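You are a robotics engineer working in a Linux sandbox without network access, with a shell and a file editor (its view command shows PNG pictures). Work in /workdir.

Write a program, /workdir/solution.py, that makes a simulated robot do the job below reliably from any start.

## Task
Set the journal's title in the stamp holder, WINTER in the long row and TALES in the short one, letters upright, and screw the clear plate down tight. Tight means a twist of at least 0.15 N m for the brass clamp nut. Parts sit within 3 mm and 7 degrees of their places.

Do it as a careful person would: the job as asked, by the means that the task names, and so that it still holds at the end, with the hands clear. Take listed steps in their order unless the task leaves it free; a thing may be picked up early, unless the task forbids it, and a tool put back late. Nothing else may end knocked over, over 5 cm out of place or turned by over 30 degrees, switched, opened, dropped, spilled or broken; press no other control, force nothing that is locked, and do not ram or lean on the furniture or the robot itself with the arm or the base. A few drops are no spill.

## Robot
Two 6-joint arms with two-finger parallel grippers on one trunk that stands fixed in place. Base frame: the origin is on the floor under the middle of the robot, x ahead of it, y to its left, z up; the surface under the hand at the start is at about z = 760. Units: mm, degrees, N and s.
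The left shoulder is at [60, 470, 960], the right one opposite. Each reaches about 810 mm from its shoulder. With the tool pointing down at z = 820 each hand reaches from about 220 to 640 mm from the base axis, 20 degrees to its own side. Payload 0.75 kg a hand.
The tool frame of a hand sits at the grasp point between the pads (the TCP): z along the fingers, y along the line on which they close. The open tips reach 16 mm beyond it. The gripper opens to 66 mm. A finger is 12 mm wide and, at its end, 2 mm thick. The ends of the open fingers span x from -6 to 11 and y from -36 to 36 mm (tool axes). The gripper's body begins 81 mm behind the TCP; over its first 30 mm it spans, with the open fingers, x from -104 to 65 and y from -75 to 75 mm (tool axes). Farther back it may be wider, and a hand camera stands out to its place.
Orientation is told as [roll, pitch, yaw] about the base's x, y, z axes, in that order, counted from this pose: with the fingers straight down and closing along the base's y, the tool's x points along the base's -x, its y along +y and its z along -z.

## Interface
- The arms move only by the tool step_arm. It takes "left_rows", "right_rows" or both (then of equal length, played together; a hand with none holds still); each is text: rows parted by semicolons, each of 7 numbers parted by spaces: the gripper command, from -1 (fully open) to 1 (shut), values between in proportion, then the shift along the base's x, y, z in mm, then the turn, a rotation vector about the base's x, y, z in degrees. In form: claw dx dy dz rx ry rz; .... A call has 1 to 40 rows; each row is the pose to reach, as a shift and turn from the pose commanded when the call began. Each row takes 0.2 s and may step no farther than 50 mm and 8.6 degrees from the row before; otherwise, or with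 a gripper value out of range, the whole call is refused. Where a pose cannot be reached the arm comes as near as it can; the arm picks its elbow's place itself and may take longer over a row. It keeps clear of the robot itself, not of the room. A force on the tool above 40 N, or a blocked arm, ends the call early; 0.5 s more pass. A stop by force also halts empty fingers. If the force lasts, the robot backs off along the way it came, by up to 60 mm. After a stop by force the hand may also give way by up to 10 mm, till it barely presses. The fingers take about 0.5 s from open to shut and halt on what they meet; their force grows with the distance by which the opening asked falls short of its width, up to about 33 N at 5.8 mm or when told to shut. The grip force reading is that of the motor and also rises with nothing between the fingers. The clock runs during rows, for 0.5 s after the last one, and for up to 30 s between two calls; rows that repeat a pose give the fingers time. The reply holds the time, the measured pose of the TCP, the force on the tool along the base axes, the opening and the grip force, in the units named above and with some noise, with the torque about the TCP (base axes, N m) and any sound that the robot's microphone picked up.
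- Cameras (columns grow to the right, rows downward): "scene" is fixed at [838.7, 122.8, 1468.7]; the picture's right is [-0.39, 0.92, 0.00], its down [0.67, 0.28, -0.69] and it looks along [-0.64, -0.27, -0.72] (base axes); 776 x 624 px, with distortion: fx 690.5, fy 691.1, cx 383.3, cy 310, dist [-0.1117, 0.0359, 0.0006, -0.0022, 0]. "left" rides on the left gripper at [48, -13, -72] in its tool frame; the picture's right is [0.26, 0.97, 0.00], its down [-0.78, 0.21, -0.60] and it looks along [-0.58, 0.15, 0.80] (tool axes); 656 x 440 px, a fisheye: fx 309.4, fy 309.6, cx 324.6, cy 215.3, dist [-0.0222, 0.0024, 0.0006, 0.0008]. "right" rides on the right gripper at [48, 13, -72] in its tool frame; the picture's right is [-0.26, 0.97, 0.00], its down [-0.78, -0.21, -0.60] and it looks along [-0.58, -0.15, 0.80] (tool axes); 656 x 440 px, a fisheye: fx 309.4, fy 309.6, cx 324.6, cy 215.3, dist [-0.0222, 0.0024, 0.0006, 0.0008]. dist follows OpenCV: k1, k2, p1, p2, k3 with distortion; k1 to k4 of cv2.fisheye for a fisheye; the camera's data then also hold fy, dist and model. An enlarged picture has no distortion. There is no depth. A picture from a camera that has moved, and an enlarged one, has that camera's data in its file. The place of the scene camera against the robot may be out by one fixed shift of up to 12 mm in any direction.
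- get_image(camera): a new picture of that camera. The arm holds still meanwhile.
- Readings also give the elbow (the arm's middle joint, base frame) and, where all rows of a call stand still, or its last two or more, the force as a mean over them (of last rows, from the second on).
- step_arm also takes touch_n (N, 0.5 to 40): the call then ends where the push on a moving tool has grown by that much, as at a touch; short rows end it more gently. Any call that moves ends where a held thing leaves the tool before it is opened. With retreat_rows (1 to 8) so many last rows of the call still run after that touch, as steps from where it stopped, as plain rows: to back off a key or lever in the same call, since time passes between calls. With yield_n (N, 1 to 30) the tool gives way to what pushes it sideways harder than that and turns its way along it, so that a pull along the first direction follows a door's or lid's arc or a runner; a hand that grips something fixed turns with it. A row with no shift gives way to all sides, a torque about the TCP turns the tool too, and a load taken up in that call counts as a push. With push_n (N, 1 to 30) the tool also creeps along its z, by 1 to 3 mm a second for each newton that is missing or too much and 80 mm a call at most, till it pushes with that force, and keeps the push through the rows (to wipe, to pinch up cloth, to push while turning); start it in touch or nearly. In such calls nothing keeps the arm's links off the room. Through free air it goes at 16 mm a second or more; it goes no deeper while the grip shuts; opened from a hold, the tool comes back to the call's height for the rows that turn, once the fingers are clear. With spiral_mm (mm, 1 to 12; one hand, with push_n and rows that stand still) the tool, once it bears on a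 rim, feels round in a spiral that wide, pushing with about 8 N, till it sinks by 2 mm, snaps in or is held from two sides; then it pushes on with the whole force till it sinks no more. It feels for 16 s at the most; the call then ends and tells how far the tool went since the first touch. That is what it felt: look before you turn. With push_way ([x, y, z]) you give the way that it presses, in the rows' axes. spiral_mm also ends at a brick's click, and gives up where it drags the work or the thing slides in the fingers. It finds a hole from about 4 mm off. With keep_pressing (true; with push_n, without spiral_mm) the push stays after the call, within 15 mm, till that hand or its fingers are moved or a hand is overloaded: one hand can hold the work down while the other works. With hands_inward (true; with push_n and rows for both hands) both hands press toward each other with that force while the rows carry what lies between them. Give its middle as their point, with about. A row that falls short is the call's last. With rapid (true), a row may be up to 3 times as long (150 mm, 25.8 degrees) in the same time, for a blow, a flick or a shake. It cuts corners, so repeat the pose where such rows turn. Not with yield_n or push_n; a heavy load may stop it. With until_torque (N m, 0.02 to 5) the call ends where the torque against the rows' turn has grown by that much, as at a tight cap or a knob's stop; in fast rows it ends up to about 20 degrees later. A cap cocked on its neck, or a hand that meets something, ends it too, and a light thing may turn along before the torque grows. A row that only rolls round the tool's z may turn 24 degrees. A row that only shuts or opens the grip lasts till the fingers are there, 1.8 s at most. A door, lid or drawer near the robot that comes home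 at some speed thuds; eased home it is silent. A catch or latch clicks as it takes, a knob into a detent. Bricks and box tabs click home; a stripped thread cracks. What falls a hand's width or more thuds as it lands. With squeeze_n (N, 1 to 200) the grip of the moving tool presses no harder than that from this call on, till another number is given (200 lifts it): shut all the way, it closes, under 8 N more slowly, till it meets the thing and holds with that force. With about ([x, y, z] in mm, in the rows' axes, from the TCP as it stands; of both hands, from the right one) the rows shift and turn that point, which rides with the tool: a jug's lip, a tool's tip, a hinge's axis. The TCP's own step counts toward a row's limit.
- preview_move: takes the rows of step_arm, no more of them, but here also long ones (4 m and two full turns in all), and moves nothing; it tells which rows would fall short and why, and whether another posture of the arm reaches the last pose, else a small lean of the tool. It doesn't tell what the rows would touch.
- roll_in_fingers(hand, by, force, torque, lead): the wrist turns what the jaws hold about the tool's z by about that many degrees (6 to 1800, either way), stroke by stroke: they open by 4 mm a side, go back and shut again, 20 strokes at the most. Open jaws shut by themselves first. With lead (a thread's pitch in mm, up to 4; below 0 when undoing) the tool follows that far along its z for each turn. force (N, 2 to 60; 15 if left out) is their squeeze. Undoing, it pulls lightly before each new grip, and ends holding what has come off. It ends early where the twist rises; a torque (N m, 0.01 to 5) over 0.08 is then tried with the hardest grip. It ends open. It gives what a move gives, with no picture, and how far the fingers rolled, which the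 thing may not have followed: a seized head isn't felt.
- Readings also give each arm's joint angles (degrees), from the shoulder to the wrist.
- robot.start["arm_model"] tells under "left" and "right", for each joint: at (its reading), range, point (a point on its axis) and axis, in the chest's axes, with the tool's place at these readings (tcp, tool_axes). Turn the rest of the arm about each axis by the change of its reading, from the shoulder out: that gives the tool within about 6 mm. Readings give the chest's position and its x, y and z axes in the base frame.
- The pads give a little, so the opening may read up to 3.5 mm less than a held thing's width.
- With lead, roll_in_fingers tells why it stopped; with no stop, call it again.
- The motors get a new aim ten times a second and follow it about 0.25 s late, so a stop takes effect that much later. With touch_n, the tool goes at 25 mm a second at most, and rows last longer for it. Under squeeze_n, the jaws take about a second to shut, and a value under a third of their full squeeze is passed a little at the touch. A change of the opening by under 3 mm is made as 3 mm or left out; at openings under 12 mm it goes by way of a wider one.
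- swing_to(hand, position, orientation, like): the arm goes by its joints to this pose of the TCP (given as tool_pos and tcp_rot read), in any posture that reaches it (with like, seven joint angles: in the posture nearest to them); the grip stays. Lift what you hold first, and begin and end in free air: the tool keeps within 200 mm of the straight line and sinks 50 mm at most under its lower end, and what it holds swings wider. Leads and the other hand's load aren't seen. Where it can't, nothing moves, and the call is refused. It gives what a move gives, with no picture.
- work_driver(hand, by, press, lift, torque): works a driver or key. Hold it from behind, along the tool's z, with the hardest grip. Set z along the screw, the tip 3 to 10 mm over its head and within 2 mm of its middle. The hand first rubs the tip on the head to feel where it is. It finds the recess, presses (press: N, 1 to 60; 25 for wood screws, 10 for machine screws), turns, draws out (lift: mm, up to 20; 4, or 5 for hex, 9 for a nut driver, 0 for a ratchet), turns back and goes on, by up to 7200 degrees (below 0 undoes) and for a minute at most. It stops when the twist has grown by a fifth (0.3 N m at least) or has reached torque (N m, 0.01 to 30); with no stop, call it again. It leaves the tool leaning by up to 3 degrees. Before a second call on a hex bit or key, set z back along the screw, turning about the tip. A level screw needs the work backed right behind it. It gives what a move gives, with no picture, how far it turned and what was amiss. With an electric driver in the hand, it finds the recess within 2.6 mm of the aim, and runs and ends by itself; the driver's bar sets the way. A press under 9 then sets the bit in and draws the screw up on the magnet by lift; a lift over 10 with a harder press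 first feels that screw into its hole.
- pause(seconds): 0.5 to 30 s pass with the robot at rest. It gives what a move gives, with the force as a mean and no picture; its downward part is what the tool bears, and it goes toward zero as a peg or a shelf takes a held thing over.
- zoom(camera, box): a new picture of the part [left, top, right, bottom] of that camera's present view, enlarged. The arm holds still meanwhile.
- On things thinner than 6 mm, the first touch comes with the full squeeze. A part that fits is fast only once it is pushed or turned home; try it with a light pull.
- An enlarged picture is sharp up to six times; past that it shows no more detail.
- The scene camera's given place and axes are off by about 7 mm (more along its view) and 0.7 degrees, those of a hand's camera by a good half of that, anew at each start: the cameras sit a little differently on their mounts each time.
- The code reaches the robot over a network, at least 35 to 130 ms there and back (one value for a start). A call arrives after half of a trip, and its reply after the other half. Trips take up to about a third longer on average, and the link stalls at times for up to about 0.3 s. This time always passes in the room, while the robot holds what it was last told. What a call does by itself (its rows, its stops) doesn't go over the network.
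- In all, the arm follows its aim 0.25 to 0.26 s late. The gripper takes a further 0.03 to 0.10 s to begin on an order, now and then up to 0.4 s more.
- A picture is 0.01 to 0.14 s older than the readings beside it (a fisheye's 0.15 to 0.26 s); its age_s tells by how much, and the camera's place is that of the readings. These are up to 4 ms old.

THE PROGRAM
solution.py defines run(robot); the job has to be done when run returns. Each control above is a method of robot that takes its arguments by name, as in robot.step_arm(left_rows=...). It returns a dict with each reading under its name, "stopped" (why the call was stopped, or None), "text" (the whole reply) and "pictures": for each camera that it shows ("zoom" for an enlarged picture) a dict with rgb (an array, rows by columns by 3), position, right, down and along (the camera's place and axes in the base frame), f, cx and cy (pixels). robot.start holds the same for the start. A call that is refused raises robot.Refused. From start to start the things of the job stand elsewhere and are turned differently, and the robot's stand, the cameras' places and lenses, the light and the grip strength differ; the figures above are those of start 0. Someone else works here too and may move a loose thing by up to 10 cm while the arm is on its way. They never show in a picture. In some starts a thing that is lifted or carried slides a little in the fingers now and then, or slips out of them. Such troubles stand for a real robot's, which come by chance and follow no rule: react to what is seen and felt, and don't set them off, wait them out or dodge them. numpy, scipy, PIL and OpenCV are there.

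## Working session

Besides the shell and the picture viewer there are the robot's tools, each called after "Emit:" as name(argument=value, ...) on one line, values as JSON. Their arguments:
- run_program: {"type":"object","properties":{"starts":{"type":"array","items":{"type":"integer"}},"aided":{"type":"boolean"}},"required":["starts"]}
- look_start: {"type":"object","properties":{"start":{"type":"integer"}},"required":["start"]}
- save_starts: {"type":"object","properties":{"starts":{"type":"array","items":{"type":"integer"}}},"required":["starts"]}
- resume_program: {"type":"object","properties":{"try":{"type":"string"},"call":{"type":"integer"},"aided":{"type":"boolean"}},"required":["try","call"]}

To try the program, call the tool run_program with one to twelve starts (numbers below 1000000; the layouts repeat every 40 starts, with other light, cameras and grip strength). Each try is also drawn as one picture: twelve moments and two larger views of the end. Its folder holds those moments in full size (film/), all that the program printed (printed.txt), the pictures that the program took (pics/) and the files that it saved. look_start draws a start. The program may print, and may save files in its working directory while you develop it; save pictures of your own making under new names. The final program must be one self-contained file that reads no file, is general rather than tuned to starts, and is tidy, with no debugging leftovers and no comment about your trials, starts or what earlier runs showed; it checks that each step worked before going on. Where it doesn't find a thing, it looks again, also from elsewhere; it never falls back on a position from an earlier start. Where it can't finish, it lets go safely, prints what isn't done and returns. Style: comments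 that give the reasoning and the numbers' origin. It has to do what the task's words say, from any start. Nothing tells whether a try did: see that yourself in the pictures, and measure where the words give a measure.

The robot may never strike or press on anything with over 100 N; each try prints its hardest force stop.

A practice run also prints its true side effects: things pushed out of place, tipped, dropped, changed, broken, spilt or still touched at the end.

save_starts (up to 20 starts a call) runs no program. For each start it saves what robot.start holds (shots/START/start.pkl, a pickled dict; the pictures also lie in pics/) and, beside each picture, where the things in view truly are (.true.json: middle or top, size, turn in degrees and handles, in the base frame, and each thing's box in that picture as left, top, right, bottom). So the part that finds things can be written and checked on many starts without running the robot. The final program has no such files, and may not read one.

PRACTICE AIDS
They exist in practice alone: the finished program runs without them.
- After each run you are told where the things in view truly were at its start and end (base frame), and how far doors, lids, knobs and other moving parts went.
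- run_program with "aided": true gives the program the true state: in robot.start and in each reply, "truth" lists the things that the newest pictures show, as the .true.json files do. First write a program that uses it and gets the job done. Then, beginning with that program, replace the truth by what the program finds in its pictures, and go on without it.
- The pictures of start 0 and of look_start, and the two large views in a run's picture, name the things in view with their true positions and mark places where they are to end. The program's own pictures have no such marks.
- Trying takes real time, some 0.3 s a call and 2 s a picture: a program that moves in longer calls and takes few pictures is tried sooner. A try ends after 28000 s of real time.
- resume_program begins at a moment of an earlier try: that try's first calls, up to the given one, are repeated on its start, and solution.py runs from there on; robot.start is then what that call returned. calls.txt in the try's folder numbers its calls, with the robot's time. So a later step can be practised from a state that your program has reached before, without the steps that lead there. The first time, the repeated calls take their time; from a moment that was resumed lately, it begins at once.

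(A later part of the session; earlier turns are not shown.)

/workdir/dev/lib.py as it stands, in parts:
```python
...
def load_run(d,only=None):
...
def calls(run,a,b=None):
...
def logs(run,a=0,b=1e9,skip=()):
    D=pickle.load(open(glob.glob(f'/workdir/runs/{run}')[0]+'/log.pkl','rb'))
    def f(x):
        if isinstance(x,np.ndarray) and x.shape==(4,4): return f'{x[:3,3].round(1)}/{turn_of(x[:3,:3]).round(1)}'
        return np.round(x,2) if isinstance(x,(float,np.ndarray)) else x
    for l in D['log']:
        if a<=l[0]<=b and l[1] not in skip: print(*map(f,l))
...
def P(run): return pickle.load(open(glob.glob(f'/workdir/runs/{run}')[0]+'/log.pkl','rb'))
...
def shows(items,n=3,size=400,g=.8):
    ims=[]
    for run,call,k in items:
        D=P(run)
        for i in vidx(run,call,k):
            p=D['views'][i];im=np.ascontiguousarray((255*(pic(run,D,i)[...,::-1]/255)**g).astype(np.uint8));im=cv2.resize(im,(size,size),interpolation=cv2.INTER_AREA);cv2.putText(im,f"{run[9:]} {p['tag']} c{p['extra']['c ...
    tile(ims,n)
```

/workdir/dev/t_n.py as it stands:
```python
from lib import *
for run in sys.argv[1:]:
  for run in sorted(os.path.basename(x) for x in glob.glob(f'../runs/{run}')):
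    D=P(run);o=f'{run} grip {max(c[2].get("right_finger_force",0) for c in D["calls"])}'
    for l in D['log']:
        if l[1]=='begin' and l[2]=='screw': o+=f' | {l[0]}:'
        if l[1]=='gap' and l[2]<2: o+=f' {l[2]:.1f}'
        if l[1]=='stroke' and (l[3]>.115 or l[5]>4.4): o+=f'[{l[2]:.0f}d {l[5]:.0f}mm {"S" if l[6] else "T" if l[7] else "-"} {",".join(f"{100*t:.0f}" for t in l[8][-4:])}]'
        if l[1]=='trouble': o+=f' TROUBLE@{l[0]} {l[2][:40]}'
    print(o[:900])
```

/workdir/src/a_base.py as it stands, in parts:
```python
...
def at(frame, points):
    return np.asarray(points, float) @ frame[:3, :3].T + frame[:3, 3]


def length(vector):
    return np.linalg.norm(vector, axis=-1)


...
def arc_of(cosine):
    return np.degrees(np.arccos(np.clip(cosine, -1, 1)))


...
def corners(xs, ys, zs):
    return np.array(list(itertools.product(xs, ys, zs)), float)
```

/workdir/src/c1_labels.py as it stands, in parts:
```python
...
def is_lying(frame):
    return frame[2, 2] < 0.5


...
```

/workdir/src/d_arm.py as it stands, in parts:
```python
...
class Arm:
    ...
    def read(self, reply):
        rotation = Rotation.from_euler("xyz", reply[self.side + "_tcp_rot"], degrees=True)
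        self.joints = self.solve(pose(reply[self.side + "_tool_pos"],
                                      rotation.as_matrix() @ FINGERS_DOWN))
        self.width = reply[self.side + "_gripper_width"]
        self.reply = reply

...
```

Emit:
run_program(starts=[148,155,129,142,153,147,130,146])

```text
start 148: the program ran to its end; ended at 2685 s after 1439 calls; force stops 0; side effects: none; picture: runs/031_start148/film.png
truly, at the start (base frame, mm): letter a stamp middle [516.0, 153.0, 787.0], turned -90.0 degrees; letter e stamp middle [547.0, 152.0, 781.0], turned 3.0 degrees; letter e stamp middle [594.0, 59.0, 781.0], turned -58.0 degrees; letter i stamp middle [470.0, 153.0, 787.0], turned -90.0 degrees; letter l stamp middle [470.0, 119.0, 787.0], turned -90.0 degrees; letter n stamp middle [556.0, 65.0, 781.0], turned 66.0 degrees; letter r stamp middle [424.0, 153.0, 787.0], turned -90.0 degrees; letter s stamp middle [424.0, 119.0, 787.0], turned -90.0 degrees; letter t stamp middle [424.0, 85.0, 787.0], turned -90.0 degrees; letter t stamp middle [424.0, 51.0, 787.0], turned -90.0 degrees; letter w stamp middle [424.0, 17.0, 787.0], turned -90.0 degrees; clear clamp plate middle [472.0, -368.0, 779.0], turned -90.0 degrees; brass clamp nut middle [404.0, -451.0, 775.0], turned 137.0 degrees; brass clamp nut middle [547.0, -408.0, 767.0], turned 116.0 degrees; letter p stamp middle [470.0, 17.0, 787.0], turned -90.0 degrees; letter o stamp middle [470.0, 51.0, 787.0], turned -90.0 degrees
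truly, at the end (base frame, mm): letter a stamp middle [494.0, -142.0, 789.0], turned -72.0 degrees; letter e stamp middle [505.0, -174.0, 789.0], turned -72.0 degrees; letter e stamp middle [542.0, -172.0, 789.0], turned -72.0 degrees; letter i stamp middle [526.0, -123.0, 789.0], turned -72.0 degrees; letter l stamp middle [499.0, -158.0, 789.0], turned -73.0 degrees; letter n stamp middle [531.0, -139.0, 789.0], turned 107.0 degrees; letter r stamp middle [547.0, -188.0, 789.0], turned -72.0 degrees; letter s stamp middle [510.0, -191.0, 789.0], turned -72.0 degrees; letter t stamp middle [537.0, -156.0, 789.0], turned -72.0 degrees; letter t stamp middle [489.0, -126.0, 789.0], turned -72.0 degrees; letter w stamp middle [520.0, -107.0, 789.0], turned -72.0 degrees; clear clamp plate middle [516.0, -153.0, 813.0], turned 108.0 degrees; brass clamp nut middle [540.0, -225.0, 823.0], turned 130.0 degrees; brass clamp nut middle [493.0, -81.0, 822.0], turned -7.0 degrees; small parts board middle [444.0, -368.0, 768.0], turned -90.0 degrees; stamp holder middle [517.0, -153.0, 793.0], turned -72.0 degrees
truly, parts that move: journal cover turns from 0 (shut) to 192 (open) degrees: -0 at the start, -0 to -0 on the way, -0 at the end
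Trouble: the stamp's label is not to be seen in the fingers.
The title is set and clamped.

start 155: the program ran to its end; ended at 2025 s after 1079 calls; force stops 0; side effects: none; picture: runs/031_start155/film.png
truly, at the start (base frame, mm): letter a stamp middle [392.0, 105.0, 787.0], turned -91.0 degrees; letter e stamp middle [392.0, 37.0, 787.0], turned -91.0 degrees; letter e stamp middle [392.0, 3.0, 787.0], turned -91.0 degrees; letter i stamp middle [346.0, 105.0, 787.0], turned -91.0 degrees; letter l stamp middle [450.0, 49.0, 767.0], turned -80.0 degrees; letter n stamp middle [498.0, 9.0, 781.0], turned -92.0 degrees; letter r stamp middle [300.0, 106.0, 787.0], turned -91.0 degrees; letter s stamp middle [300.0, 72.0, 787.0], turned -91.0 degrees; letter t stamp middle [300.0, 38.0, 787.0], turned -91.0 degrees; letter t stamp middle [300.0, 4.0, 787.0], turned -91.0 degrees; letter w stamp middle [308.0, -61.0, 781.0], turned -92.0 degrees; clear clamp plate middle [388.0, -425.0, 779.0], turned -90.0 degrees; brass clamp nut middle [465.0, -484.0, 767.0], turned -100.0 degrees; brass clamp nut middle [318.0, -442.0, 775.0], turned 78.0 degrees; letter d stamp middle [392.0, 71.0, 787.0], turned -91.0 degrees; letter o stamp middle [346.0, 3.0, 787.0], turned -91.0 degrees
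truly, at the end (base frame, mm): letter a stamp middle [425.0, -174.0, 789.0], turned -92.0 degrees; letter e stamp middle [424.0, -208.0, 789.0], turned -92.0 degrees; letter e stamp middle [460.0, -217.0, 789.0], turned -91.0 degrees; letter i stamp middle [461.0, -166.0, 789.0], turned -91.0 degrees; letter l stamp middle [425.0, -191.0, 789.0], turned -91.0 degrees; letter n stamp middle [461.0, -183.0, 789.0], turned -92.0 degrees; letter r stamp middle [459.0, -235.0, 789.0], turned -91.0 degrees; letter s stamp middle [424.0, -225.0, 789.0], turned -92.0 degrees; letter t stamp middle [426.0, -157.0, 789.0], turned -91.0 degrees; letter t stamp middle [460.0, -200.0, 789.0], turned -91.0 degrees; letter w stamp middle [462.0, -149.0, 789.0], turned -91.0 degrees; clear clamp plate middle [442.0, -192.0, 813.0], turned 89.0 degrees; brass clamp nut middle [445.0, -115.0, 823.0], turned -25.0 degrees; brass clamp nut middle [441.0, -267.0, 823.0], turned 26.0 degrees; small parts board middle [360.0, -425.0, 768.0], turned -90.0 degrees; stamp holder middle [443.0, -191.0, 793.0], turned -91.0 degrees
truly, parts that move: journal cover turns from 0 (shut) to 192 (open) degrees: -0 at the start, -0 to -0 on the way, -0 at the end; front leaf of the bethlehem card turns from 0 (shut) to 180 (open) degrees: -0 at the start, -0 to -0 on the way, -0 at the end
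Trouble: the stamp met something above the table.
The title is set and clamped.

start 129: the program ran to its end; ended at 1670 s after 945 calls; force stops 0; side effects: none; picture: runs/031_start129/film.png
truly, at the start (base frame, mm): letter a stamp middle [495.0, -19.0, 781.0], turned -141.0 degrees; letter e stamp middle [416.0, -15.0, 787.0], turned -90.0 degrees; letter e stamp middle [416.0, -49.0, 787.0], turned -90.0 degrees; letter i stamp middle [370.0, 53.0, 787.0], turned -90.0 degrees; letter l stamp middle [449.0, -34.0, 781.0], turned -98.0 degrees; letter n stamp middle [370.0, -15.0, 787.0], turned -90.0 degrees; letter r stamp middle [324.0, 53.0, 787.0], turned -90.0 degrees; letter s stamp middle [324.0, 19.0, 787.0], turned -90.0 degrees; letter t stamp middle [324.0, -15.0, 787.0], turned -90.0 degrees; letter t stamp middle [324.0, -49.0, 787.0], turned -90.0 degrees; letter w stamp middle [324.0, -83.0, 787.0], turned -90.0 degrees; clear clamp plate middle [354.0, -464.0, 779.0], turned -99.0 degrees; brass clamp nut middle [458.0, -437.0, 767.0], turned 156.0 degrees; brass clamp nut middle [450.0, -539.0, 767.0], turned 36.0 degrees; letter d stamp middle [416.0, 19.0, 787.0], turned -90.0 degrees; stamp holder middle [440.0, -240.0, 793.0], turned -90.0 degrees
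truly, at the end (base frame, mm): letter a stamp middle [423.0, -224.0, 789.0], turned -91.0 degrees; letter e stamp middle [422.0, -258.0, 789.0], turned -91.0 degrees; letter e stamp middle [458.0, -267.0, 789.0], turned -91.0 degrees; letter i stamp middle [459.0, -216.0, 789.0], turned -91.0 degrees; letter l stamp middle [422.0, -241.0, 789.0], turned -91.0 degrees; letter n stamp middle [458.0, -233.0, 789.0], turned -91.0 degrees; letter r stamp middle [458.0, -284.0, 789.0], turned -91.0 degrees; letter s stamp middle [422.0, -276.0, 789.0], turned -91.0 degrees; letter t stamp middle [424.0, -207.0, 789.0], turned -91.0 degrees; letter t stamp middle [459.0, -250.0, 789.0], turned -91.0 degrees; letter w stamp middle [459.0, -199.0, 789.0], turned -91.0 degrees; clear clamp plate middle [440.0, -241.0, 813.0], turned 89.0 degrees; brass clamp nut middle [440.0, -317.0, 823.0], turned -130.0 degrees; brass clamp nut middle [442.0, -165.0, 823.0], turned -42.0 degrees; small parts board middle [327.0, -460.0, 768.0], turned -99.0 degrees; stamp holder middle [441.0, -241.0, 793.0], turned -91.0 degrees
truly, parts that move: journal cover turns from 0 (shut) to 192 (open) degrees: -0 at the start, -0 to -0 on the way, -0 at the end; front leaf of the bethlehem card turns from 0 (shut) to 180 (open) degrees: -0 at the start, -0 to -0 on the way, -0 at the end
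The title is set and clamped.

start 142: the program ran to its end; ended at 2282 s after 1228 calls; force stops 0; side effects: none; picture: runs/031_start142/film.png
truly, at the start (base frame, mm): letter a stamp middle [466.0, 103.0, 787.0], turned -90.0 degrees; letter e stamp middle [466.0, 35.0, 787.0], turned -90.0 degrees; letter e stamp middle [498.0, 15.0, 781.0], turned -144.0 degrees; letter i stamp middle [420.0, 103.0, 787.0], turned -90.0 degrees; letter l stamp middle [420.0, 69.0, 787.0], turned -90.0 degrees; letter n stamp middle [542.0, 21.0, 781.0], turned -41.0 degrees; letter r stamp middle [374.0, 103.0, 787.0], turned -90.0 degrees; letter s stamp middle [374.0, 69.0, 787.0], turned -90.0 degrees; letter t stamp middle [374.0, 35.0, 787.0], turned -90.0 degrees; letter t stamp middle [374.0, 1.0, 787.0], turned -90.0 degrees; letter w stamp middle [374.0, -33.0, 787.0], turned -90.0 degrees; clear clamp plate middle [420.0, -435.0, 779.0], turned -96.0 degrees; brass clamp nut middle [358.0, -393.0, 775.0], turned -96.0 degrees; brass clamp nut middle [517.0, -458.0, 767.0], turned 141.0 degrees; stamp holder middle [490.0, -190.0, 793.0], turned -90.0 degrees; letter o stamp middle [420.0, 1.0, 787.0], turned -90.0 degrees
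truly, at the end (base frame, mm): letter a stamp middle [476.0, -174.0, 789.0], turned -93.0 degrees; letter e stamp middle [509.0, -219.0, 789.0], turned -93.0 degrees; letter e stamp middle [474.0, -208.0, 789.0], turned -93.0 degrees; letter i stamp middle [512.0, -168.0, 789.0], turned -93.0 degrees; letter l stamp middle [475.0, -191.0, 789.0], turned -93.0 degrees; letter n stamp middle [511.0, -185.0, 789.0], turned -93.0 degrees; letter r stamp middle [508.0, -236.0, 789.0], turned -93.0 degrees; letter s stamp middle [473.0, -225.0, 789.0], turned -93.0 degrees; letter t stamp middle [477.0, -157.0, 789.0], turned -94.0 degrees; letter t stamp middle [510.0, -202.0, 789.0], turned -93.0 degrees; letter w stamp middle [513.0, -150.0, 789.0], turned -93.0 degrees; clear clamp plate middle [493.0, -191.0, 813.0], turned 87.0 degrees; brass clamp nut middle [488.0, -268.0, 822.0], turned 12.0 degrees; brass clamp nut middle [497.0, -116.0, 823.0], turned -148.0 degrees; small parts board middle [392.0, -431.0, 768.0], turned -96.0 degrees; stamp holder middle [492.0, -192.0, 793.0], turned -93.0 degrees
truly, parts that move: journal cover turns from 0 (shut) to 192 (open) degrees: -0 at the start, -0 to -0 on the way, -0 at the end
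Trouble: the right arm did not get there: stopped in row 8 (right hand): the held thing left the tool; the commanded pose is now the measured one.
The title is set and clamped.

start 153: the program ran to its end; ended at 2913 s after 1512 calls; force stops 0; side effects: none; picture: runs/031_start153/film.png
truly, at the start (base frame, mm): letter a stamp middle [416.0, 203.0, 787.0], turned -90.0 degrees; letter e stamp middle [469.0, 132.0, 781.0], turned -101.0 degrees; letter e stamp middle [461.0, 105.0, 781.0], turned 92.0 degrees; letter i stamp middle [370.0, 203.0, 787.0], turned -90.0 degrees; letter l stamp middle [446.0, 211.0, 781.0], turned 71.0 degrees; letter n stamp middle [370.0, 135.0, 787.0], turned -90.0 degrees; letter r stamp middle [324.0, 203.0, 787.0], turned -90.0 degrees; letter s stamp middle [324.0, 169.0, 787.0], turned -90.0 degrees; letter t stamp middle [500.0, 114.0, 781.0], turned -40.0 degrees; letter t stamp middle [324.0, 101.0, 787.0], turned -90.0 degrees; letter w stamp middle [349.0, -19.0, 781.0], turned -24.0 degrees; clear clamp plate middle [393.0, -320.0, 779.0], turned -88.0 degrees; brass clamp nut middle [474.0, -328.0, 767.0], turned -157.0 degrees; brass clamp nut middle [309.0, -307.0, 775.0], turned -31.0 degrees; stamp holder middle [440.0, -90.0, 793.0], turned -90.0 degrees; letter p stamp middle [370.0, 67.0, 787.0], turned -90.0 degrees
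truly, at the end (base frame, mm): letter a stamp middle [408.0, -81.0, 789.0], turned -82.0 degrees; letter e stamp middle [413.0, -116.0, 789.0], turned -82.0 degrees; letter e stamp middle [449.0, -119.0, 789.0], turned -82.0 degrees; letter i stamp middle [443.0, -68.0, 789.0], turned -82.0 degrees; letter l stamp middle [410.0, -99.0, 789.0], turned -82.0 degrees; letter n stamp middle [445.0, -85.0, 789.0], turned -82.0 degrees; letter r stamp middle [452.0, -136.0, 789.0], turned -82.0 degrees; letter s stamp middle [415.0, -133.0, 789.0], turned -82.0 degrees; letter t stamp middle [405.0, -65.0, 789.0], turned -82.0 degrees; letter t stamp middle [447.0, -102.0, 789.0], turned -82.0 degrees; letter w stamp middle [440.0, -51.0, 789.0], turned -82.0 degrees; clear clamp plate middle [428.0, -95.0, 813.0], turned 98.0 degrees; brass clamp nut middle [477.0, 33.0, 767.0], turned -31.0 degrees; brass clamp nut middle [439.0, -171.0, 824.0], turned -52.0 degrees; small parts board middle [365.0, -321.0, 768.0], turned -88.0 degrees; letter d stamp middle [416.0, 170.0, 787.0], turned -90.0 degrees
truly, parts that move: journal cover turns from 0 (shut) to 192 (open) degrees: -0 at the start, -0 to -0 on the way, -0 at the end; front leaf of the bethlehem card turns from 0 (shut) to 180 (open) degrees: -0 at the start, -0 to -0 on the way, -0 at the end; front leaf of the gold-bordered star card turns from 0 (shut) to 180 (open) degrees: -0 at the start, -0 to -0 on the way, -0 at the end
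Trouble: a nut is not where it should be.
Trouble: no nut was found, or could be reached.
Trouble: no nut was found, or could be reached.
Trouble: no nut was found, or could be reached.
Trouble: no nut was found, or could be reached.
Not done: screwing the plate down.

start 147: the program ran to its end; ended at 1775 s after 969 calls; force stops 0; side effects: none; picture: runs/031_start147/film.png
truly, at the start (base frame, mm): letter a stamp middle [404.0, 56.0, 787.0], turned -97.0 degrees; letter e stamp middle [395.0, -12.0, 787.0], turned -97.0 degrees; letter e stamp middle [391.0, -45.0, 787.0], turned -97.0 degrees; letter i stamp middle [447.0, 24.0, 767.0], turned 60.0 degrees; letter l stamp middle [449.0, -11.0, 781.0], turned 116.0 degrees; letter n stamp middle [350.0, -6.0, 787.0], turned -97.0 degrees; letter r stamp middle [312.0, 67.0, 787.0], turned -97.0 degrees; letter s stamp middle [308.0, 34.0, 787.0], turned -97.0 degrees; letter t stamp middle [501.0, -42.0, 781.0], turned 136.0 degrees; letter t stamp middle [300.0, -34.0, 787.0], turned -97.0 degrees; letter w stamp middle [295.0, -67.0, 787.0], turned -97.0 degrees; clear clamp plate middle [400.0, -475.0, 779.0], turned -88.0 degrees; brass clamp nut middle [332.0, -443.0, 775.0], turned -88.0 degrees; brass clamp nut middle [335.0, -513.0, 775.0], turned -88.0 degrees; letter d stamp middle [399.0, 22.0, 787.0], turned -97.0 degrees; letter o stamp middle [345.0, -40.0, 787.0], turned -97.0 degrees
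truly, at the end (base frame, mm): letter a stamp middle [422.0, -224.0, 789.0], turned -90.0 degrees; letter e stamp middle [421.0, -258.0, 789.0], turned -90.0 degrees; letter e stamp middle [457.0, -267.0, 789.0], turned -90.0 degrees; letter i stamp middle [457.0, -216.0, 789.0], turned -90.0 degrees; letter l stamp middle [421.0, -241.0, 789.0], turned -90.0 degrees; letter n stamp middle [457.0, -233.0, 789.0], turned -90.0 degrees; letter r stamp middle [457.0, -284.0, 789.0], turned -89.0 degrees; letter s stamp middle [421.0, -276.0, 789.0], turned -90.0 degrees; letter t stamp middle [421.0, -207.0, 789.0], turned -90.0 degrees; letter t stamp middle [457.0, -250.0, 789.0], turned -90.0 degrees; letter w stamp middle [457.0, -198.0, 789.0], turned -90.0 degrees; clear clamp plate middle [438.0, -241.0, 813.0], turned 90.0 degrees; brass clamp nut middle [440.0, -317.0, 823.0], turned -128.0 degrees; brass clamp nut middle [439.0, -165.0, 822.0], turned 117.0 degrees; small parts board middle [372.0, -476.0, 768.0], turned -88.0 degrees; stamp holder middle [439.0, -241.0, 793.0], turned -90.0 degrees
truly, parts that move: journal cover turns from 0 (shut) to 192 (open) degrees: -0 at the start, -0 to -0 on the way, -0 at the end; front leaf of the bethlehem card turns from 0 (shut) to 180 (open) degrees: -0 at the start, -0 to -0 on the way, -0 at the end
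The title is set and clamped.

start 130: the program ran to its end; ended at 2198 s after 1224 calls; force stops 0; side effects: none; picture: runs/031_start130/film.png
truly, at the start (base frame, mm): letter a stamp middle [406.0, 156.0, 787.0], turned -91.0 degrees; letter e stamp middle [405.0, 88.0, 787.0], turned -91.0 degrees; letter e stamp middle [493.0, 61.0, 781.0], turned -24.0 degrees; letter i stamp middle [360.0, 156.0, 787.0], turned -91.0 degrees; letter l stamp middle [360.0, 122.0, 787.0], turned -91.0 degrees; letter n stamp middle [450.0, 116.0, 781.0], turned 8.0 degrees; letter r stamp middle [453.0, 61.0, 767.0], turned -4.0 degrees; letter s stamp middle [314.0, 123.0, 787.0], turned -91.0 degrees; letter t stamp middle [481.0, 160.0, 781.0], turned -88.0 degrees; letter t stamp middle [313.0, 55.0, 787.0], turned -91.0 degrees; letter w stamp middle [312.0, 21.0, 787.0], turned -91.0 degrees; clear clamp plate middle [380.0, -351.0, 779.0], turned -90.0 degrees; brass clamp nut middle [309.0, -428.0, 775.0], turned 22.0 degrees; brass clamp nut middle [457.0, -386.0, 767.0], turned -23.0 degrees; letter d stamp middle [406.0, 122.0, 787.0], turned -91.0 degrees; letter o stamp middle [359.0, 54.0, 787.0], turned -91.0 degrees
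truly, at the end (base frame, mm): letter a stamp middle [420.0, -124.0, 789.0], turned -89.0 degrees; letter e stamp middle [457.0, -167.0, 789.0], turned -89.0 degrees; letter e stamp middle [421.0, -159.0, 789.0], turned -89.0 degrees; letter i stamp middle [456.0, -116.0, 789.0], turned -89.0 degrees; letter l stamp middle [420.0, -142.0, 789.0], turned -90.0 degrees; letter n stamp middle [456.0, -133.0, 789.0], turned -89.0 degrees; letter r stamp middle [457.0, -184.0, 789.0], turned -89.0 degrees; letter s stamp middle [421.0, -176.0, 789.0], turned -89.0 degrees; letter t stamp middle [420.0, -107.0, 789.0], turned -90.0 degrees; letter t stamp middle [457.0, -150.0, 789.0], turned -89.0 degrees; letter w stamp middle [455.0, -98.0, 789.0], turned -89.0 degrees; clear clamp plate middle [437.0, -142.0, 813.0], turned 91.0 degrees; brass clamp nut middle [439.0, -217.0, 823.0], turned 46.0 degrees; brass clamp nut middle [437.0, -65.0, 822.0], turned 54.0 degrees; small parts board middle [352.0, -351.0, 768.0], turned -90.0 degrees; stamp holder middle [438.0, -141.0, 793.0], turned -89.0 degrees
truly, parts that move: journal cover turns from 0 (shut) to 192 (open) degrees: -0 at the start, -0 to -0 on the way, -0 at the end; third journal page turns from 0 (shut) to 178 (open) degrees: -0 at the start, -0 to -0 on the way, -0 at the end; front leaf of the bethlehem card turns from 0 (shut) to 180 (open) degrees: -0 at the start, -0 to -0 on the way, -0 at the end
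The title is set and clamped.

start 146: the program ran to its end; ended at 2050 s after 1123 calls; force stops 0; side effects: none; picture: runs/031_start146/film.png
truly, at the start (base frame, mm): letter a stamp middle [416.0, 153.0, 787.0], turned -90.0 degrees; letter e stamp middle [467.0, 83.0, 781.0], turned 116.0 degrees; letter e stamp middle [416.0, 51.0, 787.0], turned -90.0 degrees; letter i stamp middle [449.0, 135.0, 781.0], turned 140.0 degrees; letter l stamp middle [370.0, 119.0, 787.0], turned -90.0 degrees; letter n stamp middle [370.0, 85.0, 787.0], turned -90.0 degrees; letter r stamp middle [499.0, 72.0, 781.0], turned -20.0 degrees; letter s stamp middle [324.0, 119.0, 787.0], turned -90.0 degrees; letter t stamp middle [324.0, 85.0, 787.0], turned -90.0 degrees; letter t stamp middle [324.0, 51.0, 787.0], turned -90.0 degrees; letter w stamp middle [299.0, 208.0, 767.0], turned 27.0 degrees; clear clamp plate middle [389.0, -383.0, 779.0], turned -92.0 degrees; brass clamp nut middle [324.0, -346.0, 775.0], turned -92.0 degrees; brass clamp nut middle [313.0, -402.0, 775.0], turned 174.0 degrees; stamp holder middle [440.0, -140.0, 793.0], turned -90.0 degrees; letter p stamp middle [370.0, 17.0, 787.0], turned -90.0 degrees
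truly, at the end (base frame, mm): letter a stamp middle [423.0, -122.0, 789.0], turned -92.0 degrees; letter e stamp middle [422.0, -156.0, 789.0], turned -93.0 degrees; letter e stamp middle [458.0, -165.0, 789.0], turned -92.0 degrees; letter i stamp middle [459.0, -114.0, 789.0], turned -92.0 degrees; letter l stamp middle [423.0, -139.0, 789.0], turned -92.0 degrees; letter n stamp middle [459.0, -131.0, 789.0], turned -92.0 degrees; letter r stamp middle [457.0, -183.0, 789.0], turned -92.0 degrees; letter s stamp middle [421.0, -173.0, 789.0], turned -92.0 degrees; letter t stamp middle [424.0, -104.0, 789.0], turned -92.0 degrees; letter t stamp middle [458.0, -149.0, 789.0], turned -92.0 degrees; letter w stamp middle [460.0, -97.0, 789.0], turned -92.0 degrees; clear clamp plate middle [440.0, -140.0, 813.0], turned 88.0 degrees; brass clamp nut middle [438.0, -215.0, 823.0], turned -139.0 degrees; brass clamp nut middle [443.0, -63.0, 822.0], turned -2.0 degrees; small parts board middle [361.0, -382.0, 768.0], turned -92.0 degrees; pink journaling card middle [512.0, 495.0, 760.0], turned -93.0 degrees
truly, parts that move: journal cover turns from 0 (shut) to 192 (open) degrees: -0 at the start, -0 to -0 on the way, -0 at the end; third journal page turns from 0 (shut) to 178 (open) degrees: -0 at the start, -0 to -0 on the way, -0 at the end; front leaf of the bethlehem card turns from 0 (shut) to 180 (open) degrees: -0 at the start, -0 to -0 on the way, -0 at the end
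The title is set and clamped.
```

```bash
cd /workdir/dev; python3 t_n.py '031*'; cat > t.py <<'E'
from lib import *
D=P('031_start153');n=[l[0] for l in D['log'] if l[1]=='trouble'][0]
logs('031_start153',n-60,n+5)
calls('031_start153',n-22,n+4)
shows([('031_start153',n,3)],3,420)
E
python3 t.py
```

```text
031_start129 grip 33.9 | 504: 1.9 0.7 | 698: 1.7 0.9 -0.5[70d 1mm T 9,24,26,33] | 882: 0.8[100d 0mm T 19,29,22,26] | 918: -0.4[35d 2mm S -2,14,24,24]
031_start130 grip 22.9 | 790: 1.4 1.1 | 936: 1.3 -0.0[270d 1mm T 10,18,20,22] | 1131: 1.2[320d 1mm - 11,21,17,19] 0.3[15d 0mm T 19,23,25] | 1192: -0.9[25d 2mm S 11,22,23,20]
031_start142 grip 33.9 | 679: TROUBLE@693 the right arm did not get there: stopped | 772: 1.5 0.9 | 919:[105d 5mm - 0] 1.1 0.3[135d 3mm T 14,19,26,34] | 1100: 1.0 -0.1[215d 1mm T 16,24,30,30] | 1181: -0.2[30d 3mm - 2,4,20,28] 0.3[40d 3mm S 12,28,29,24]
031_start146 grip 29.1 | 680: 1.7 0.5 | 823: 1.5 1.1 0.2[180d 1mm T 22,24,27,29] | 1019: 0.9[145d 3mm - 11,14,12,19] 0.5[120d 2mm T 23,26,24,25] | 1094: -0.5[40d 2mm S 3,19,37,27]
031_start147 grip 33.9 | 598: 0.9 | 734: 1.8 0.8[160d 2mm T 21,24,28,27] | 904: 0.8[175d 2mm T 18,23,24,32] | 945: 0.3[20d 0mm T 5,13,32,33]
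031_start148 grip 33.9 TROUBLE@326 the stamp's label is not to be seen in t | 1022: 1.6 1.1 | 1163: 1.3 0.7[175d 1mm T 21,25,25,29] | 1359: 1.1[275d 3mm T 20,26,24,27] | 1409: -0.4[40d 3mm T 9,31,34,26]
031_start153 grip 33.0 | 854: 1.7 1.6 0.4 | 1022: TROUBLE@1089 a nut is not where it should be | 1170: 1.0 | 1191: TROUBLE@1194 no nut was found, or could be reached | 1274: 0.7 | 1292: TROUBLE@1296 no nut was found, or could be reached | 1379: 1.1 | 1399: TROUBLE@1403 no nut was found, or could be reached | 1486: 0.8 | 1505: TROUBLE@1508 no nut was found, or could be reached
031_start155 grip 30.2 TROUBLE@495 the stamp met something above the table | 718: 0.8 | 856: 2.0 0.9[230d 0mm T 4,20,28,32] | 1020: 1.0[210d 2mm S 6,24,33,20] | 1052: 0.1[25d 1mm S 14,30,21,20]
1041 nut 0.82 [-0.13  0.1  -0.31]
1041 holder 0.07 0.93020964 6 [-0.8  0.   0. ]/[ 0.   0.  -0.7]
1058 nut left 5.68
1064 nut 0.81 [-0.56  0.82  2.69]
1074 nut 0.76 [0.6  0.5  0.76]
1078 gap 6.45
1084 stroke 320.0 0.01 0.25 1.96 False False [np.float64(0.011792599808181939), np.float64(0.0030298919694404344), np.float64(-0.011854788080998019), np.float64(-0.0007477937139528307)]
1089 trouble a nut is not where it should be
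1089 begin withdraw 1382.4 1979.2
1093 begin survey 1382.4 1985.3
1067 step 1937.1 glide/lower/reach_down l [300.1 362.3 961.3] d[0.1 0.4 1.3] rot0.2 w22.8 F[0.5, 0.6, 0.1] r [414.1 -18.3 854.8] d[-0.1 -0.5  0.1] rot0.3 w32.6 F[8.4, 11.5, 0.2] 
1068 step 1938.4 glide/lower/reach_down r [413.4 -19.1 846.5] d[-0.7 -1.3 -2.2] rot0.2 w32.6 F[8.6, 11.7, 1.2] 
1069 step 1939.6 glide/lower/reach_down r [414.  -18.6 847. ] d[-0.2 -0.8  1.7] rot0.2 w32.6 F[-6.9, -8.4, -0.9] 
1070 step 1940.8 glide/lower/reach_down r [414.8 -17.9 841.8] d[ 0.6 -0.2  0.3] rot0.1 w32.6 F[2.6, 3.5, 0.3] 
1071 step 1942.1 grip/centre_on/screw r [414.8 -17.4 843.8] d[0.6 0.3 2.3] rot0.2 w44.7 F[-7.2, -8.7, -1.8] 
1072 step 1943.9 twist/centre_on/screw r [414.1 -18.7 841.2] d[-0.1 -1.  -0.3] rot0.4 w44.7 F[-4.0, -4.7, -2.1] 
1074 zoom  centre_on/screw/clamp 
1075 step 1947.0 glide/settle/centre_on r [411.9 -23.  841.4] d[-0.4 -0.6 -2.5] rot0.6 w44.7 F[-2.8, -5.6, -2.5] 
1076 step 1949.0 glide/settle/centre_on r [412.  -23.7 841. ] d[-0.3 -1.3 -3. ] rot0.5 w44.7 F[-1.1, -0.8, -2.8] 
1077 step 1950.9 glide/settle/centre_on r [411.6 -22.8 844.4] d[-0.7 -0.4  0.4] rot0.1 w44.7 F[3.1, 4.4, -0.8] 
1078 step 1952.9 glide/settle/centre_on r [411.9 -22.7 844. ] d[-0.4 -0.4  0. ] rot0.2 w44.7 F[4.1, 6.6, -0.2] 
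1079 step 1954.3 grip/shut/stroke r [412.1 -22.9 843.8] d[-0.2 -0.5 -0.1] rot0.3 w22.8 F[-3.2, -5.4, 0.4] 
1080 step 1955.4 glide/stroke/screw r [412.5 -22.3 845.2] d[0.2 0.1 3.3] rot0.6 w22.8 F[-6.7, -8.7, 0.6] 
1081 step 1960.7 glide/roll/stroke r [417.7 -16.1 847.3] d[3.4 1.3 5.6] rot1.0 w22.8 F[10.0, 12.3, 4.3] 
1082 step 1965.9 glide/roll/stroke r [421.8 -20.3 847.6] d[3.1 0.3 6.3] rot1.1 w22.8 F[0.7, -0.4, 1.4] 
1083 step 1971.1 glide/roll/stroke r [415.5 -23.2 847.4] d[1.1 0.8 6.3] rot0.9 w22.8 F[-6.9, -9.0, -0.9] 
1084 step 1972.2 glide/roll/stroke r [416.  -23.  847.9] d[1.9 0.9 6.8] rot1.0 w22.8 F[-2.7, -3.1, 0.9] 
1085 step 1973.0 twist/stroke/screw 
1086 step 1974.3 grip/centre_on/screw r [416.1 -22.8 848.1] d[2.  1.1 7. ] rot1.0 w44.9 F[-1.7, -2.4, 0.8] 
1087 step 1978.1 twist/centre_on/screw r [415.7 -22.5 847.1] d[1.6 1.4 6.1] rot1.0 w44.9 F[3.9, 6.8, 1.7] 
1089 zoom  centre_on/screw/clamp 
1090 step 1980.4 grip/let_go/withdraw r [415.4 -23.3 846.5] d[1.3 0.6 5.5] rot0.8 w53.7 F[-6.1, -6.8, -0.6] 
1091 step 1983.0 glide/let_go/withdraw r [414.4 -24.8 877.2] d[ 0.3 -1.   0.2] rot0.3 w53.7 F[-2.3, -1.7, -2.8] 
1092 step 1984.5 glide/travel/withdraw r [414.4 -24.2 891.5] d[ 0.3 -0.4  5.5] rot0.3 w53.7 F[-7.8, -10.0, -2.0] 
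1093 swin 1985.3 swing/renew_command/travel r [414.6 -24.  892. ] d[ 0.5 -0.2  6. ] rot0.5 w53.7 F[-7.0, -10.5, -2.3] 
```

View /workdir/dev/p.png

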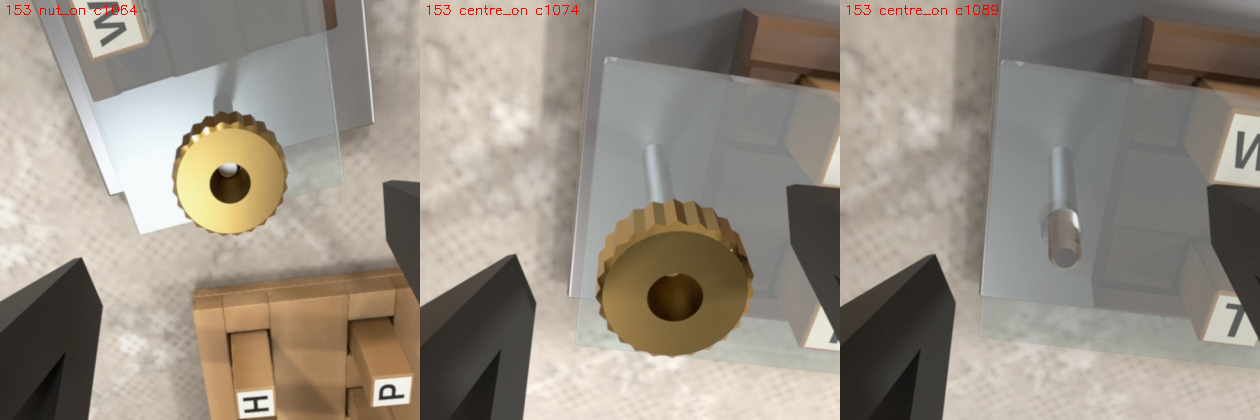

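```bash
cd /workdir/dev; cat > t.py <<'E'
from lib import *
logs('031_start155',440,500,skip=('holder',))
calls('031_start155',476,498)
logs('031_start142',679,700)
calls('031_start142',688,696)
logs('031_start148',290,330)
calls('031_start148',316,330)
shows([('031_start155',495,2),('031_start142',693,1),('031_start148',326,3)],3,400)
E
python3 t.py
```

```text
460 moved None [462.5 130.2 767. ]/[-46.7  80.9  46.7] [462.5 130.2 767. ]/[-46.7  80.9  46.7]
460 move None left [462.5 130.2 767. ]/[-46.7  80.9  46.7] [-13.9   0.   -3.9]/[166.3  -0.   68.9] [308. -80. 802.]/[  -0.   -0. -120.]
495 trouble the stamp met something above the table
495 begin withdraw 878.7 758.7
476 step 854.3 glide/travel/set_down l [319.8 -62.6 886.7] d[ 4.9  5.3 58.3] rot5.6 w12.8 F[-6.5, 8.1, 0.9] r [ 299.6 -362.4  961.1] d[-0.4 -0.5  1.1] rot0.1 w22.8 F[0.4, 0.5, -0.5] 
477 step 856.5 glide/travel/set_down l [314.9 -67.8 828.5] d[-0.1  0.2  0.2] rot0.2 w12.8 F[4.6, -4.8, -1.7] 
478 swin 857.3 swing/renew_command/travel 
480 zoom  set_down/move_stamp/move_stamp 
481 step 860.6 glide/set_down/move_stamp l [313.5 -70.7 812.8] d[ 0.2 -0.3  1.6] rot0.3 w12.8 F[0.8, -1.1, -0.8] 
482 step 861.8 glide/lower/set_down l [312.8 -70.5 808. ] d[-0.5 -0.1 -0.1] rot0.4 w12.8 F[1.8, -2.7, -1.0] 
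483 step 863.0 glide/lower/set_down l [313.1 -71.2 807.5] d[-0.2 -0.8  2.4] rot0.3 w12.8 F[1.9, -4.3, 1.1] 
484 step 864.2 glide/lower/set_down l [313.9 -71.9 807.7] d[ 0.6 -1.5  5.6] rot0.6 w12.8 F[-2.4, 1.8, 4.1] 
485 step 865.4 glide/lower/set_down l [314.3 -73.  807.9] d[ 0.9 -2.6  8.2] rot0.7 w12.8 F[2.8, -5.1, 4.4] 
486 step 866.2 lower/set_down/move_stamp l [313.3 -71.9 807.8] d[-0.1 -1.5  0.4] rot0.3 w12.8 F[2.6, -3.4, -0.7] 
487 step 869.8 glide/travel/set_down l [312.6 -70.2 829.8] d[-0.8  0.2  0.7] rot0.2 w12.8 F[-3.2, 3.3, -0.9] 
489 zoom  set_down/move_stamp/move_stamp 
490 step 873.1 glide/set_down/move_stamp l [312.2 -70.4 811. ] d[-1.1  0.  -0.2] rot0.1 w12.8 F[5.5, -7.6, -2.7] 
491 step 874.3 glide/lower/set_down l [312.3 -70.3 808.1] d[-1.1  0.1 -0. ] rot0.1 w12.8 F[2.3, -1.2, -1.7] 
492 step 875.5 glide/lower/set_down l [312.3 -71.3 807.5] d[-1.  -0.9  2.4] rot0.2 w12.8 F[1.1, -0.6, 1.3] 
493 step 876.7 glide/lower/set_down l [313.2 -71.9 807.5] d[-0.2 -1.5  5.4] rot0.3 w12.8 F[-4.8, 6.4, 1.9] 
494 step 877.9 glide/lower/set_down l [312.1 -72.9 807.7] d[-1.2 -2.5  8.2] rot0.6 w12.8 F[-5.8, 7.1, 4.8] 
495 step 878.7 lower/set_down/move_stamp l [312.6 -72.  807.3] d[-0.8 -1.6  0.1] rot0.3 w12.8 F[6.4, -9.6, 0.0] 
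496 step 887.6 glide/travel/withdraw l [459.1 128.1 886.4] d[-0.4  0.8 75.4] rot0.2 w12.8 F[-9.8, 5.1, 1.6] 
497 step 890.0 glide/travel/withdraw l [459.  128.2 810.9] d[-0.5  0.8 -0.1] rot0.2 w12.8 F[-0.4, -0.4, -1.6] 
498 swin 890.8 swing/renew_command/travel 
679 holder 0.08 0.83799076 32 [0.  0.3 0. ]/[0.  0.  0.1]
679 begin screw 75.0 1051.1 1263.1
682 begin fit_nut 75.0 1051.1 1268.5
685 nut 0.78 [-0.79  1.22  2.53]
693 trouble the right arm did not get there: stopped in row 8 (right hand): the held thing left the tool; the commanded pose is now the measured one
693 begin withdraw 1051.1 1288.0
696 begin survey 1051.1 1294.2
688 step 1280.3 glide/lower/reach_down l [301.  360.9 959.2] d[ 1.  -1.  -0.8] rot0.0 w22.8 F[1.1, 0.5, 0.0] r [ 356.3 -393.4  802.3] d[0.6 0.6 0. ] rot0.1 w31.9 F[-0.6, -0.7, 1.2] 
689 step 1281.7 glide/lower/reach_down r [ 355.  -393.6  795.4] d[-0.6  0.4 -0.9] rot0.1 w31.9 F[0.9, 0.7, -1.4] 
690 step 1283.1 glide/lower/reach_down r [ 354.9 -393.9  791.1] d[-0.8  0.1 -0.6] rot0.1 w31.9 F[-2.6, -0.4, -1.2] 
691 step 1284.5 grip/shut/grip_on r [ 355.4 -393.8  791.4] d[-0.3  0.2 -0.3] rot0.2 w22.8 F[1.7, 0.0, -0.1] 
692 step 1287.2 glide/take/fit_nut r [ 356.9 -393.2  813. ] d[ 1.3  0.8 -0.6] rot0.3 w0.0 F[-1.1, -0.2, -1.9] stopped in row 8 (right hand): the held thing left the tool; the commanded pose is now the measured one
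693 swin 1288.0 swing/anchor/glide r [ 355.3 -393.6  813.3] d[-1.6 -0.4 -1.8] rot0.5 w0.0 F[0.5, -0.2, -0.5] 
694 step 1289.4 grip/let_go/withdraw r [ 355.6 -393.5  813.5] d[-1.3 -0.3 -1.6] rot0.4 w10.1 F[0.1, -0.9, -2.4] 
695 step 1292.2 glide/let_go/withdraw r [ 356.8 -393.   851.5] d[-0.1  0.1  0.5] rot0.2 w10.1 F[-3.3, -1.2, -0.8] 
696 step 1294.2 glide/travel/withdraw r [ 356.7 -392.7  887.1] d[-0.3  0.5  1.1] rot0.2 w10.1 F[-2.3, -1.1, -1.7] 
303 moved I [ 529.5 -117.1  810.3]/[  0.    0.  -71.5] [ 529.7 -116.8  810.6]/[  0.    0.  -71.4]
303 move N left [559.7  70.1 803. ]/[ 0.   0.  66.2] [0.  5.2 2.7]/[110.4 110.4 -29.6] [340.   0. 802.]/[0. 0. 0.]
326 trouble the stamp's label is not to be seen in the fingers
326 begin withdraw 689.0 642.3
316 step 672.5 glide/settle/reach_down l [553.4  72.  824.6] d[-0.6  0.   1.1] rot0.3 w22.8 F[-0.7, 0.0, -0.8] r [ 300.2 -362.1  960.8] d[ 0.2 -0.2  0.8] rot0.1 w22.8 F[0.2, 0.1, 0.0] 
317 step 673.9 glide/lower/reach_down l [554.8  71.7 817.7] d[ 0.8 -0.3  0.1] rot0.2 w22.8 F[2.8, -3.3, -1.3] 
318 step 675.3 glide/lower/reach_down l [553.5  72.3 812.4] d[-0.6  0.3  0.8] rot0.1 w22.8 F[-2.7, 3.2, 0.1] 
319 step 676.7 glide/lower/reach_down l [552.9  72.7 805.3] d[-1.1  0.7 -0.2] rot0.3 w22.8 F[-5.0, 4.5, -0.7] 
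320 step 677.8 glide/lower/reach_down l [553.8  72.1 803.5] d[-0.2  0.1  0.8] rot0.3 w22.8 F[-4.2, 3.8, -1.7] 
321 step 679.2 grip/shut/grip_on l [554.4  71.6 804.1] d[ 0.4 -0.4  1.3] rot0.5 w12.9 F[4.3, -2.8, -0.4] 
322 step 681.3 glide/take/move_stamp l [553.8  70.6 825.6] d[-0.2 -1.4  0.8] rot0.5 w12.9 F[1.4, 0.0, -1.4] 
323 step 687.2 glide/travel/set_down l [338.9   5.4 837. ] d[-1.1  0.9  0.7] rot0.3 w12.9 F[-0.9, 1.6, -1.8] 
324 swin 687.9 swing/renew_command/travel l [339.    5.4 837.1] d[-1.   0.8  0.8] rot0.2 w12.9 F[-0.8, 0.7, -1.0] 
326 zoom  set_down/move_stamp/move_stamp 
327 step 692.7 glide/travel/withdraw l [340.3   6.5 835.7] d[0.3 1.4 1. ] rot0.2 w12.9 F[1.2, -0.3, -0.4] 
328 step 693.9 glide/lower/withdraw l [340.7   5.6 833.1] d[0.7 0.4 1.4] rot0.2 w12.9 F[3.0, -2.2, -1.4] 
329 step 695.2 glide/lower/withdraw l [339.5   5.5 829.4] d[-0.5  0.3  0.7] rot0.2 w12.9 F[-0.4, 0.3, -0.1] 
330 step 696.4 glide/lower/withdraw l [340.5   6.  824.8] d[ 0.5  0.8 -0.9] rot0.3 w12.9 F[-2.2, 2.8, -1.6] 
```

View /workdir/dev/p.png

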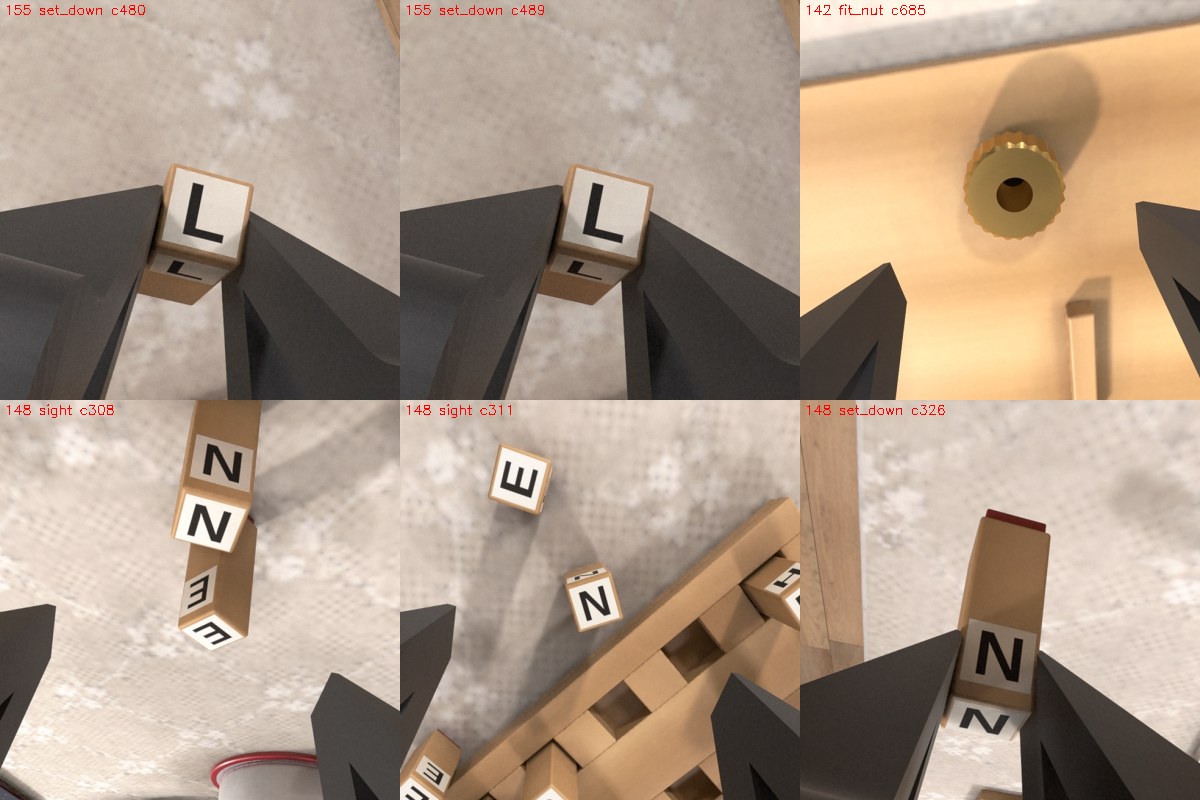

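```bash
cd /workdir/dev; cat > t.py <<'E'
from lib import *
for run in sorted(os.path.basename(x) for x in glob.glob('../runs/027*')+glob.glob('../runs/031*')):
    D,A,_=load_run(run,lambda i,p:False);C=D['calls'];o=[]
    M=[l for l in D['log'] if l[1]=='move']
    for i,c in enumerate(C):
        if c[5][:2]==['glide','set_down']:
            m=[l for l in M if l[0]<c[0]][-1];a=A[m[3]];goal=C[i][6][m[3]][2,3]-12
            j=i+1
            while 'lower' in C[j][5][:2]: j+=1
            a.read(C[j-1][2]);T=a.tool;nom=(m[6]@m[5])[2,3]
            o.append(f"{m[3][0]}{'L' if is_lying(m[6]) else ''} lean{arc_of(-T[2,2]):.0f} r{length(T[:2,3]-a.shoulder[:2]):.0f} touch{T[2,3]-goal:.0f} vis{goal-nom:.0f}")
    print(run[4:],' | '.join(o))
E
python3 t.py | sed 's/lean0 //g; s/ vis-\?[01]\b//g' | cut -c1-420
```

```text
start101 rL lean1 r412 touch2 vis-3 | lL r454 touch2 vis-3 | r lean44 r403 touch1 | r lean45 r403 touch1
start102 l lean30 r518 touch2 vis-4 | l lean15 r518 touch2 | l lean1 r522 touch2 | l lean1 r518 touch2 vis-2 | r lean30 r518 touch3 vis-3
start104 l lean1 r511 touch1 | l lean1 r512 touch2 vis-2 | l r513 touch1 | l lean1 r514 touch1 | rL lean1 r502 touch1 vis-4 | r lean45 r441 touch3 vis-3
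start108 l lean1 r549 touch2 | l lean7 r553 touch-6 vis4 | l lean32 r596 touch2 | l lean1 r507 touch1 vis-2 | l lean1 r507 touch1 | l r503 touch1 | l r508 touch1 | l lean15 r594 touch2 | l lean1 r507 touch1 | r lean46 r533 touch1 vis-2
start115 l lean31 r481 touch5 vis-2 | lL lean1 r533 touch0 vis-2 | l lean43 r598 touch11 vis-3 | l lean40 r598 touch5
start116 l lean1 r518 touch2 | l r528 touch2 | l lean1 r519 touch2 vis-4 | l lean1 r519 touch3 vis-2 | l r529 touch2 | l lean1 r519 touch2 vis-2 | l lean2 r521 touch2 vis-2 | l lean2 r519 touch2 vis-3
start118 l lean17 r530 touch2 vis-2 | l lean16 r515 touch3 vis-2 | l lean1 r517 touch4 | l lean32 r517 touch2 vis-2 | l r519 touch3 vis-5 | l lean32 r513 touch2 vis-3 | lL r531 touch0 vis-5 | r lean45 r522 touch0
start90 l lean1 r512 touch3 vis-3 | l lean1 r512 touch3 vis-3 | l lean1 r514 touch3 vis-4 | l lean1 r511 touch3 vis-6 | l lean1 r513 touch3 vis-4 | l lean16 r511 touch3 vis-2 | lL r564 touch2 vis-4 | rL r492 touch-1 vis-2 | r lean46 r486 touch1 vis-2
start129 
start130 l lean1 r512 touch2 | l lean1 r511 touch2 | l lean1 r511 touch2 | l lean1 r513 touch2 | l lean1 r512 touch3 | l lean16 r511 touch1 | lL r565 touch-0 | r lean45 r495 touch-0
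start142 l lean14 r517 touch0 vis2 | l lean1 r517 touch0 | l r517 touch0 vis2 | r lean30 r517 touch1 vis-2 | l lean30 r518 touch-0
start146 l r510 touch-2 | l lean15 r511 touch0 | l r512 touch-2 | l r513 touch-2 | lL r558 touch-2 | r lean46 r480 touch-0
start147 r lean16 r416 touch0 | lL lean15 r451 touch-2 | r lean45 r406 touch-1
start148 l lean1 r544 touch-2 | l lean32 r580 touch-4 vis3 | l lean1 r519 touch-3 vis2 | l r521 touch-3 | l r520 touch-3 vis3 | l r522 touch-3 | l lean15 r584 touch-3 | l r519 touch-3
start153 l lean1 r520 touch-0 | l lean1 r515 touch1 | l r518 touch0 vis-3 | l lean1 r517 touch0 | l lean1 r531 touch-0 | l lean1 r519 touch-0 | l lean1 r520 touch-0 | l lean1 r518 touch0
start155 l lean31 r599 touch2 vis-2 | lL r532 touch-2 | l lean44 r598 touch9 | l lean44 r598 touch8 | l lean44 r650 touch1
```

```bash
cd /workdir/dev; cat > t.py <<'E'
from lib import *
for run,n in(('031_start155',484),):
    D,A,_=load_run(run,lambda i,p:False);a=A['left'];c=[c for c in D['calls'] if c[0]==n][0];a.read(c[2]);T=a.tool
    print(T,a.joints,c[2]['left_elbow'],c[2]['left_torque'])
    print(at(T,corners((-104,65),(-75,75),(-81,-111))))
    S=D['snaps'][460];print([(s['letter'],s['frame'][:3,3].round()) for s in S['stamps']],S['job']['rack'])
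    for c in D['calls']:
        if 481<=c[0]<=486 : print(c[2]['left_torque'],c[2]['left_ft_force'])
E
python3 t.py; ls ../runs/031_start155/film
```

```text
[[ -0.35  -0.88  -0.33 313.94]
 [ -0.63   0.48  -0.61 -71.92]
 [  0.69  -0.    -0.72 807.7 ]
 [  0.     0.     0.     1.  ]] [-54.13  52.28  67.14 -51.18  52.51 -78.78] [220.8, 248.1, 1096.0] [0.59, -0.47, 0.14]
[[442.91   6.77 794.33]
 [452.86  25.02 815.96]
 [311.49  79.09 793.78]
 [321.44  97.34 815.41]
 [383.78 -99.79 911.41]
 [393.73 -81.54 933.04]
 [252.36 -27.48 910.87]
 [262.32  -9.23 932.5 ]]
[('H', array([389., -23., 808.])), ('O', array([343.,  11., 808.])), ('P', array([343., -23., 808.])), ('D', array([389.,  79., 808.])), ('W', array([ 457., -137.,  809.])), ('I', array([ 457., -154.,  809.])), ('T', array([ 457., -189.,  810.])), ('E', array([ 457., -205.,  810.])), ('R', array([ 458., -223.,  810.])), ('T', array([ 421., -146.,  809.])), ('A', array([ 421., -163.,  809.])), ('E', array([ 421., -197.,  809.])), ('S', array([ 422., -214.,  809.])), ('N', array([ 457., -171.,  809.])), (None, array([462., 130., 767.]))] [[ -0.    -1.    -0.   341.95]
 [  1.    -0.     0.    44.58]
 [ -0.    -0.     1.   776.02]
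 [  0.     0.     0.     1.  ]]
[0.02, 0.02, -0.09] [0.8, -1.1, -0.8]
[0.1, 0.05, -0.19] [1.8, -2.7, -1.0]
[0.31, -0.01, -0.14] [1.9, -4.3, 1.1]
[0.59, -0.47, 0.14] [-2.4, 1.8, 4.1]
[1.0, -0.49, -0.06] [2.8, -5.1, 4.4]
[0.3, -0.28, 0.19] [2.6, -3.4, -0.7]
00_0s.png
01_69s.png
02_114s.png
03_219s.png
04_344s.png
05_472s.png
06_728s.png
07_949s.png
08_1181s.png
09_1460s.png
10_1708s.png
11_2025s.png
```

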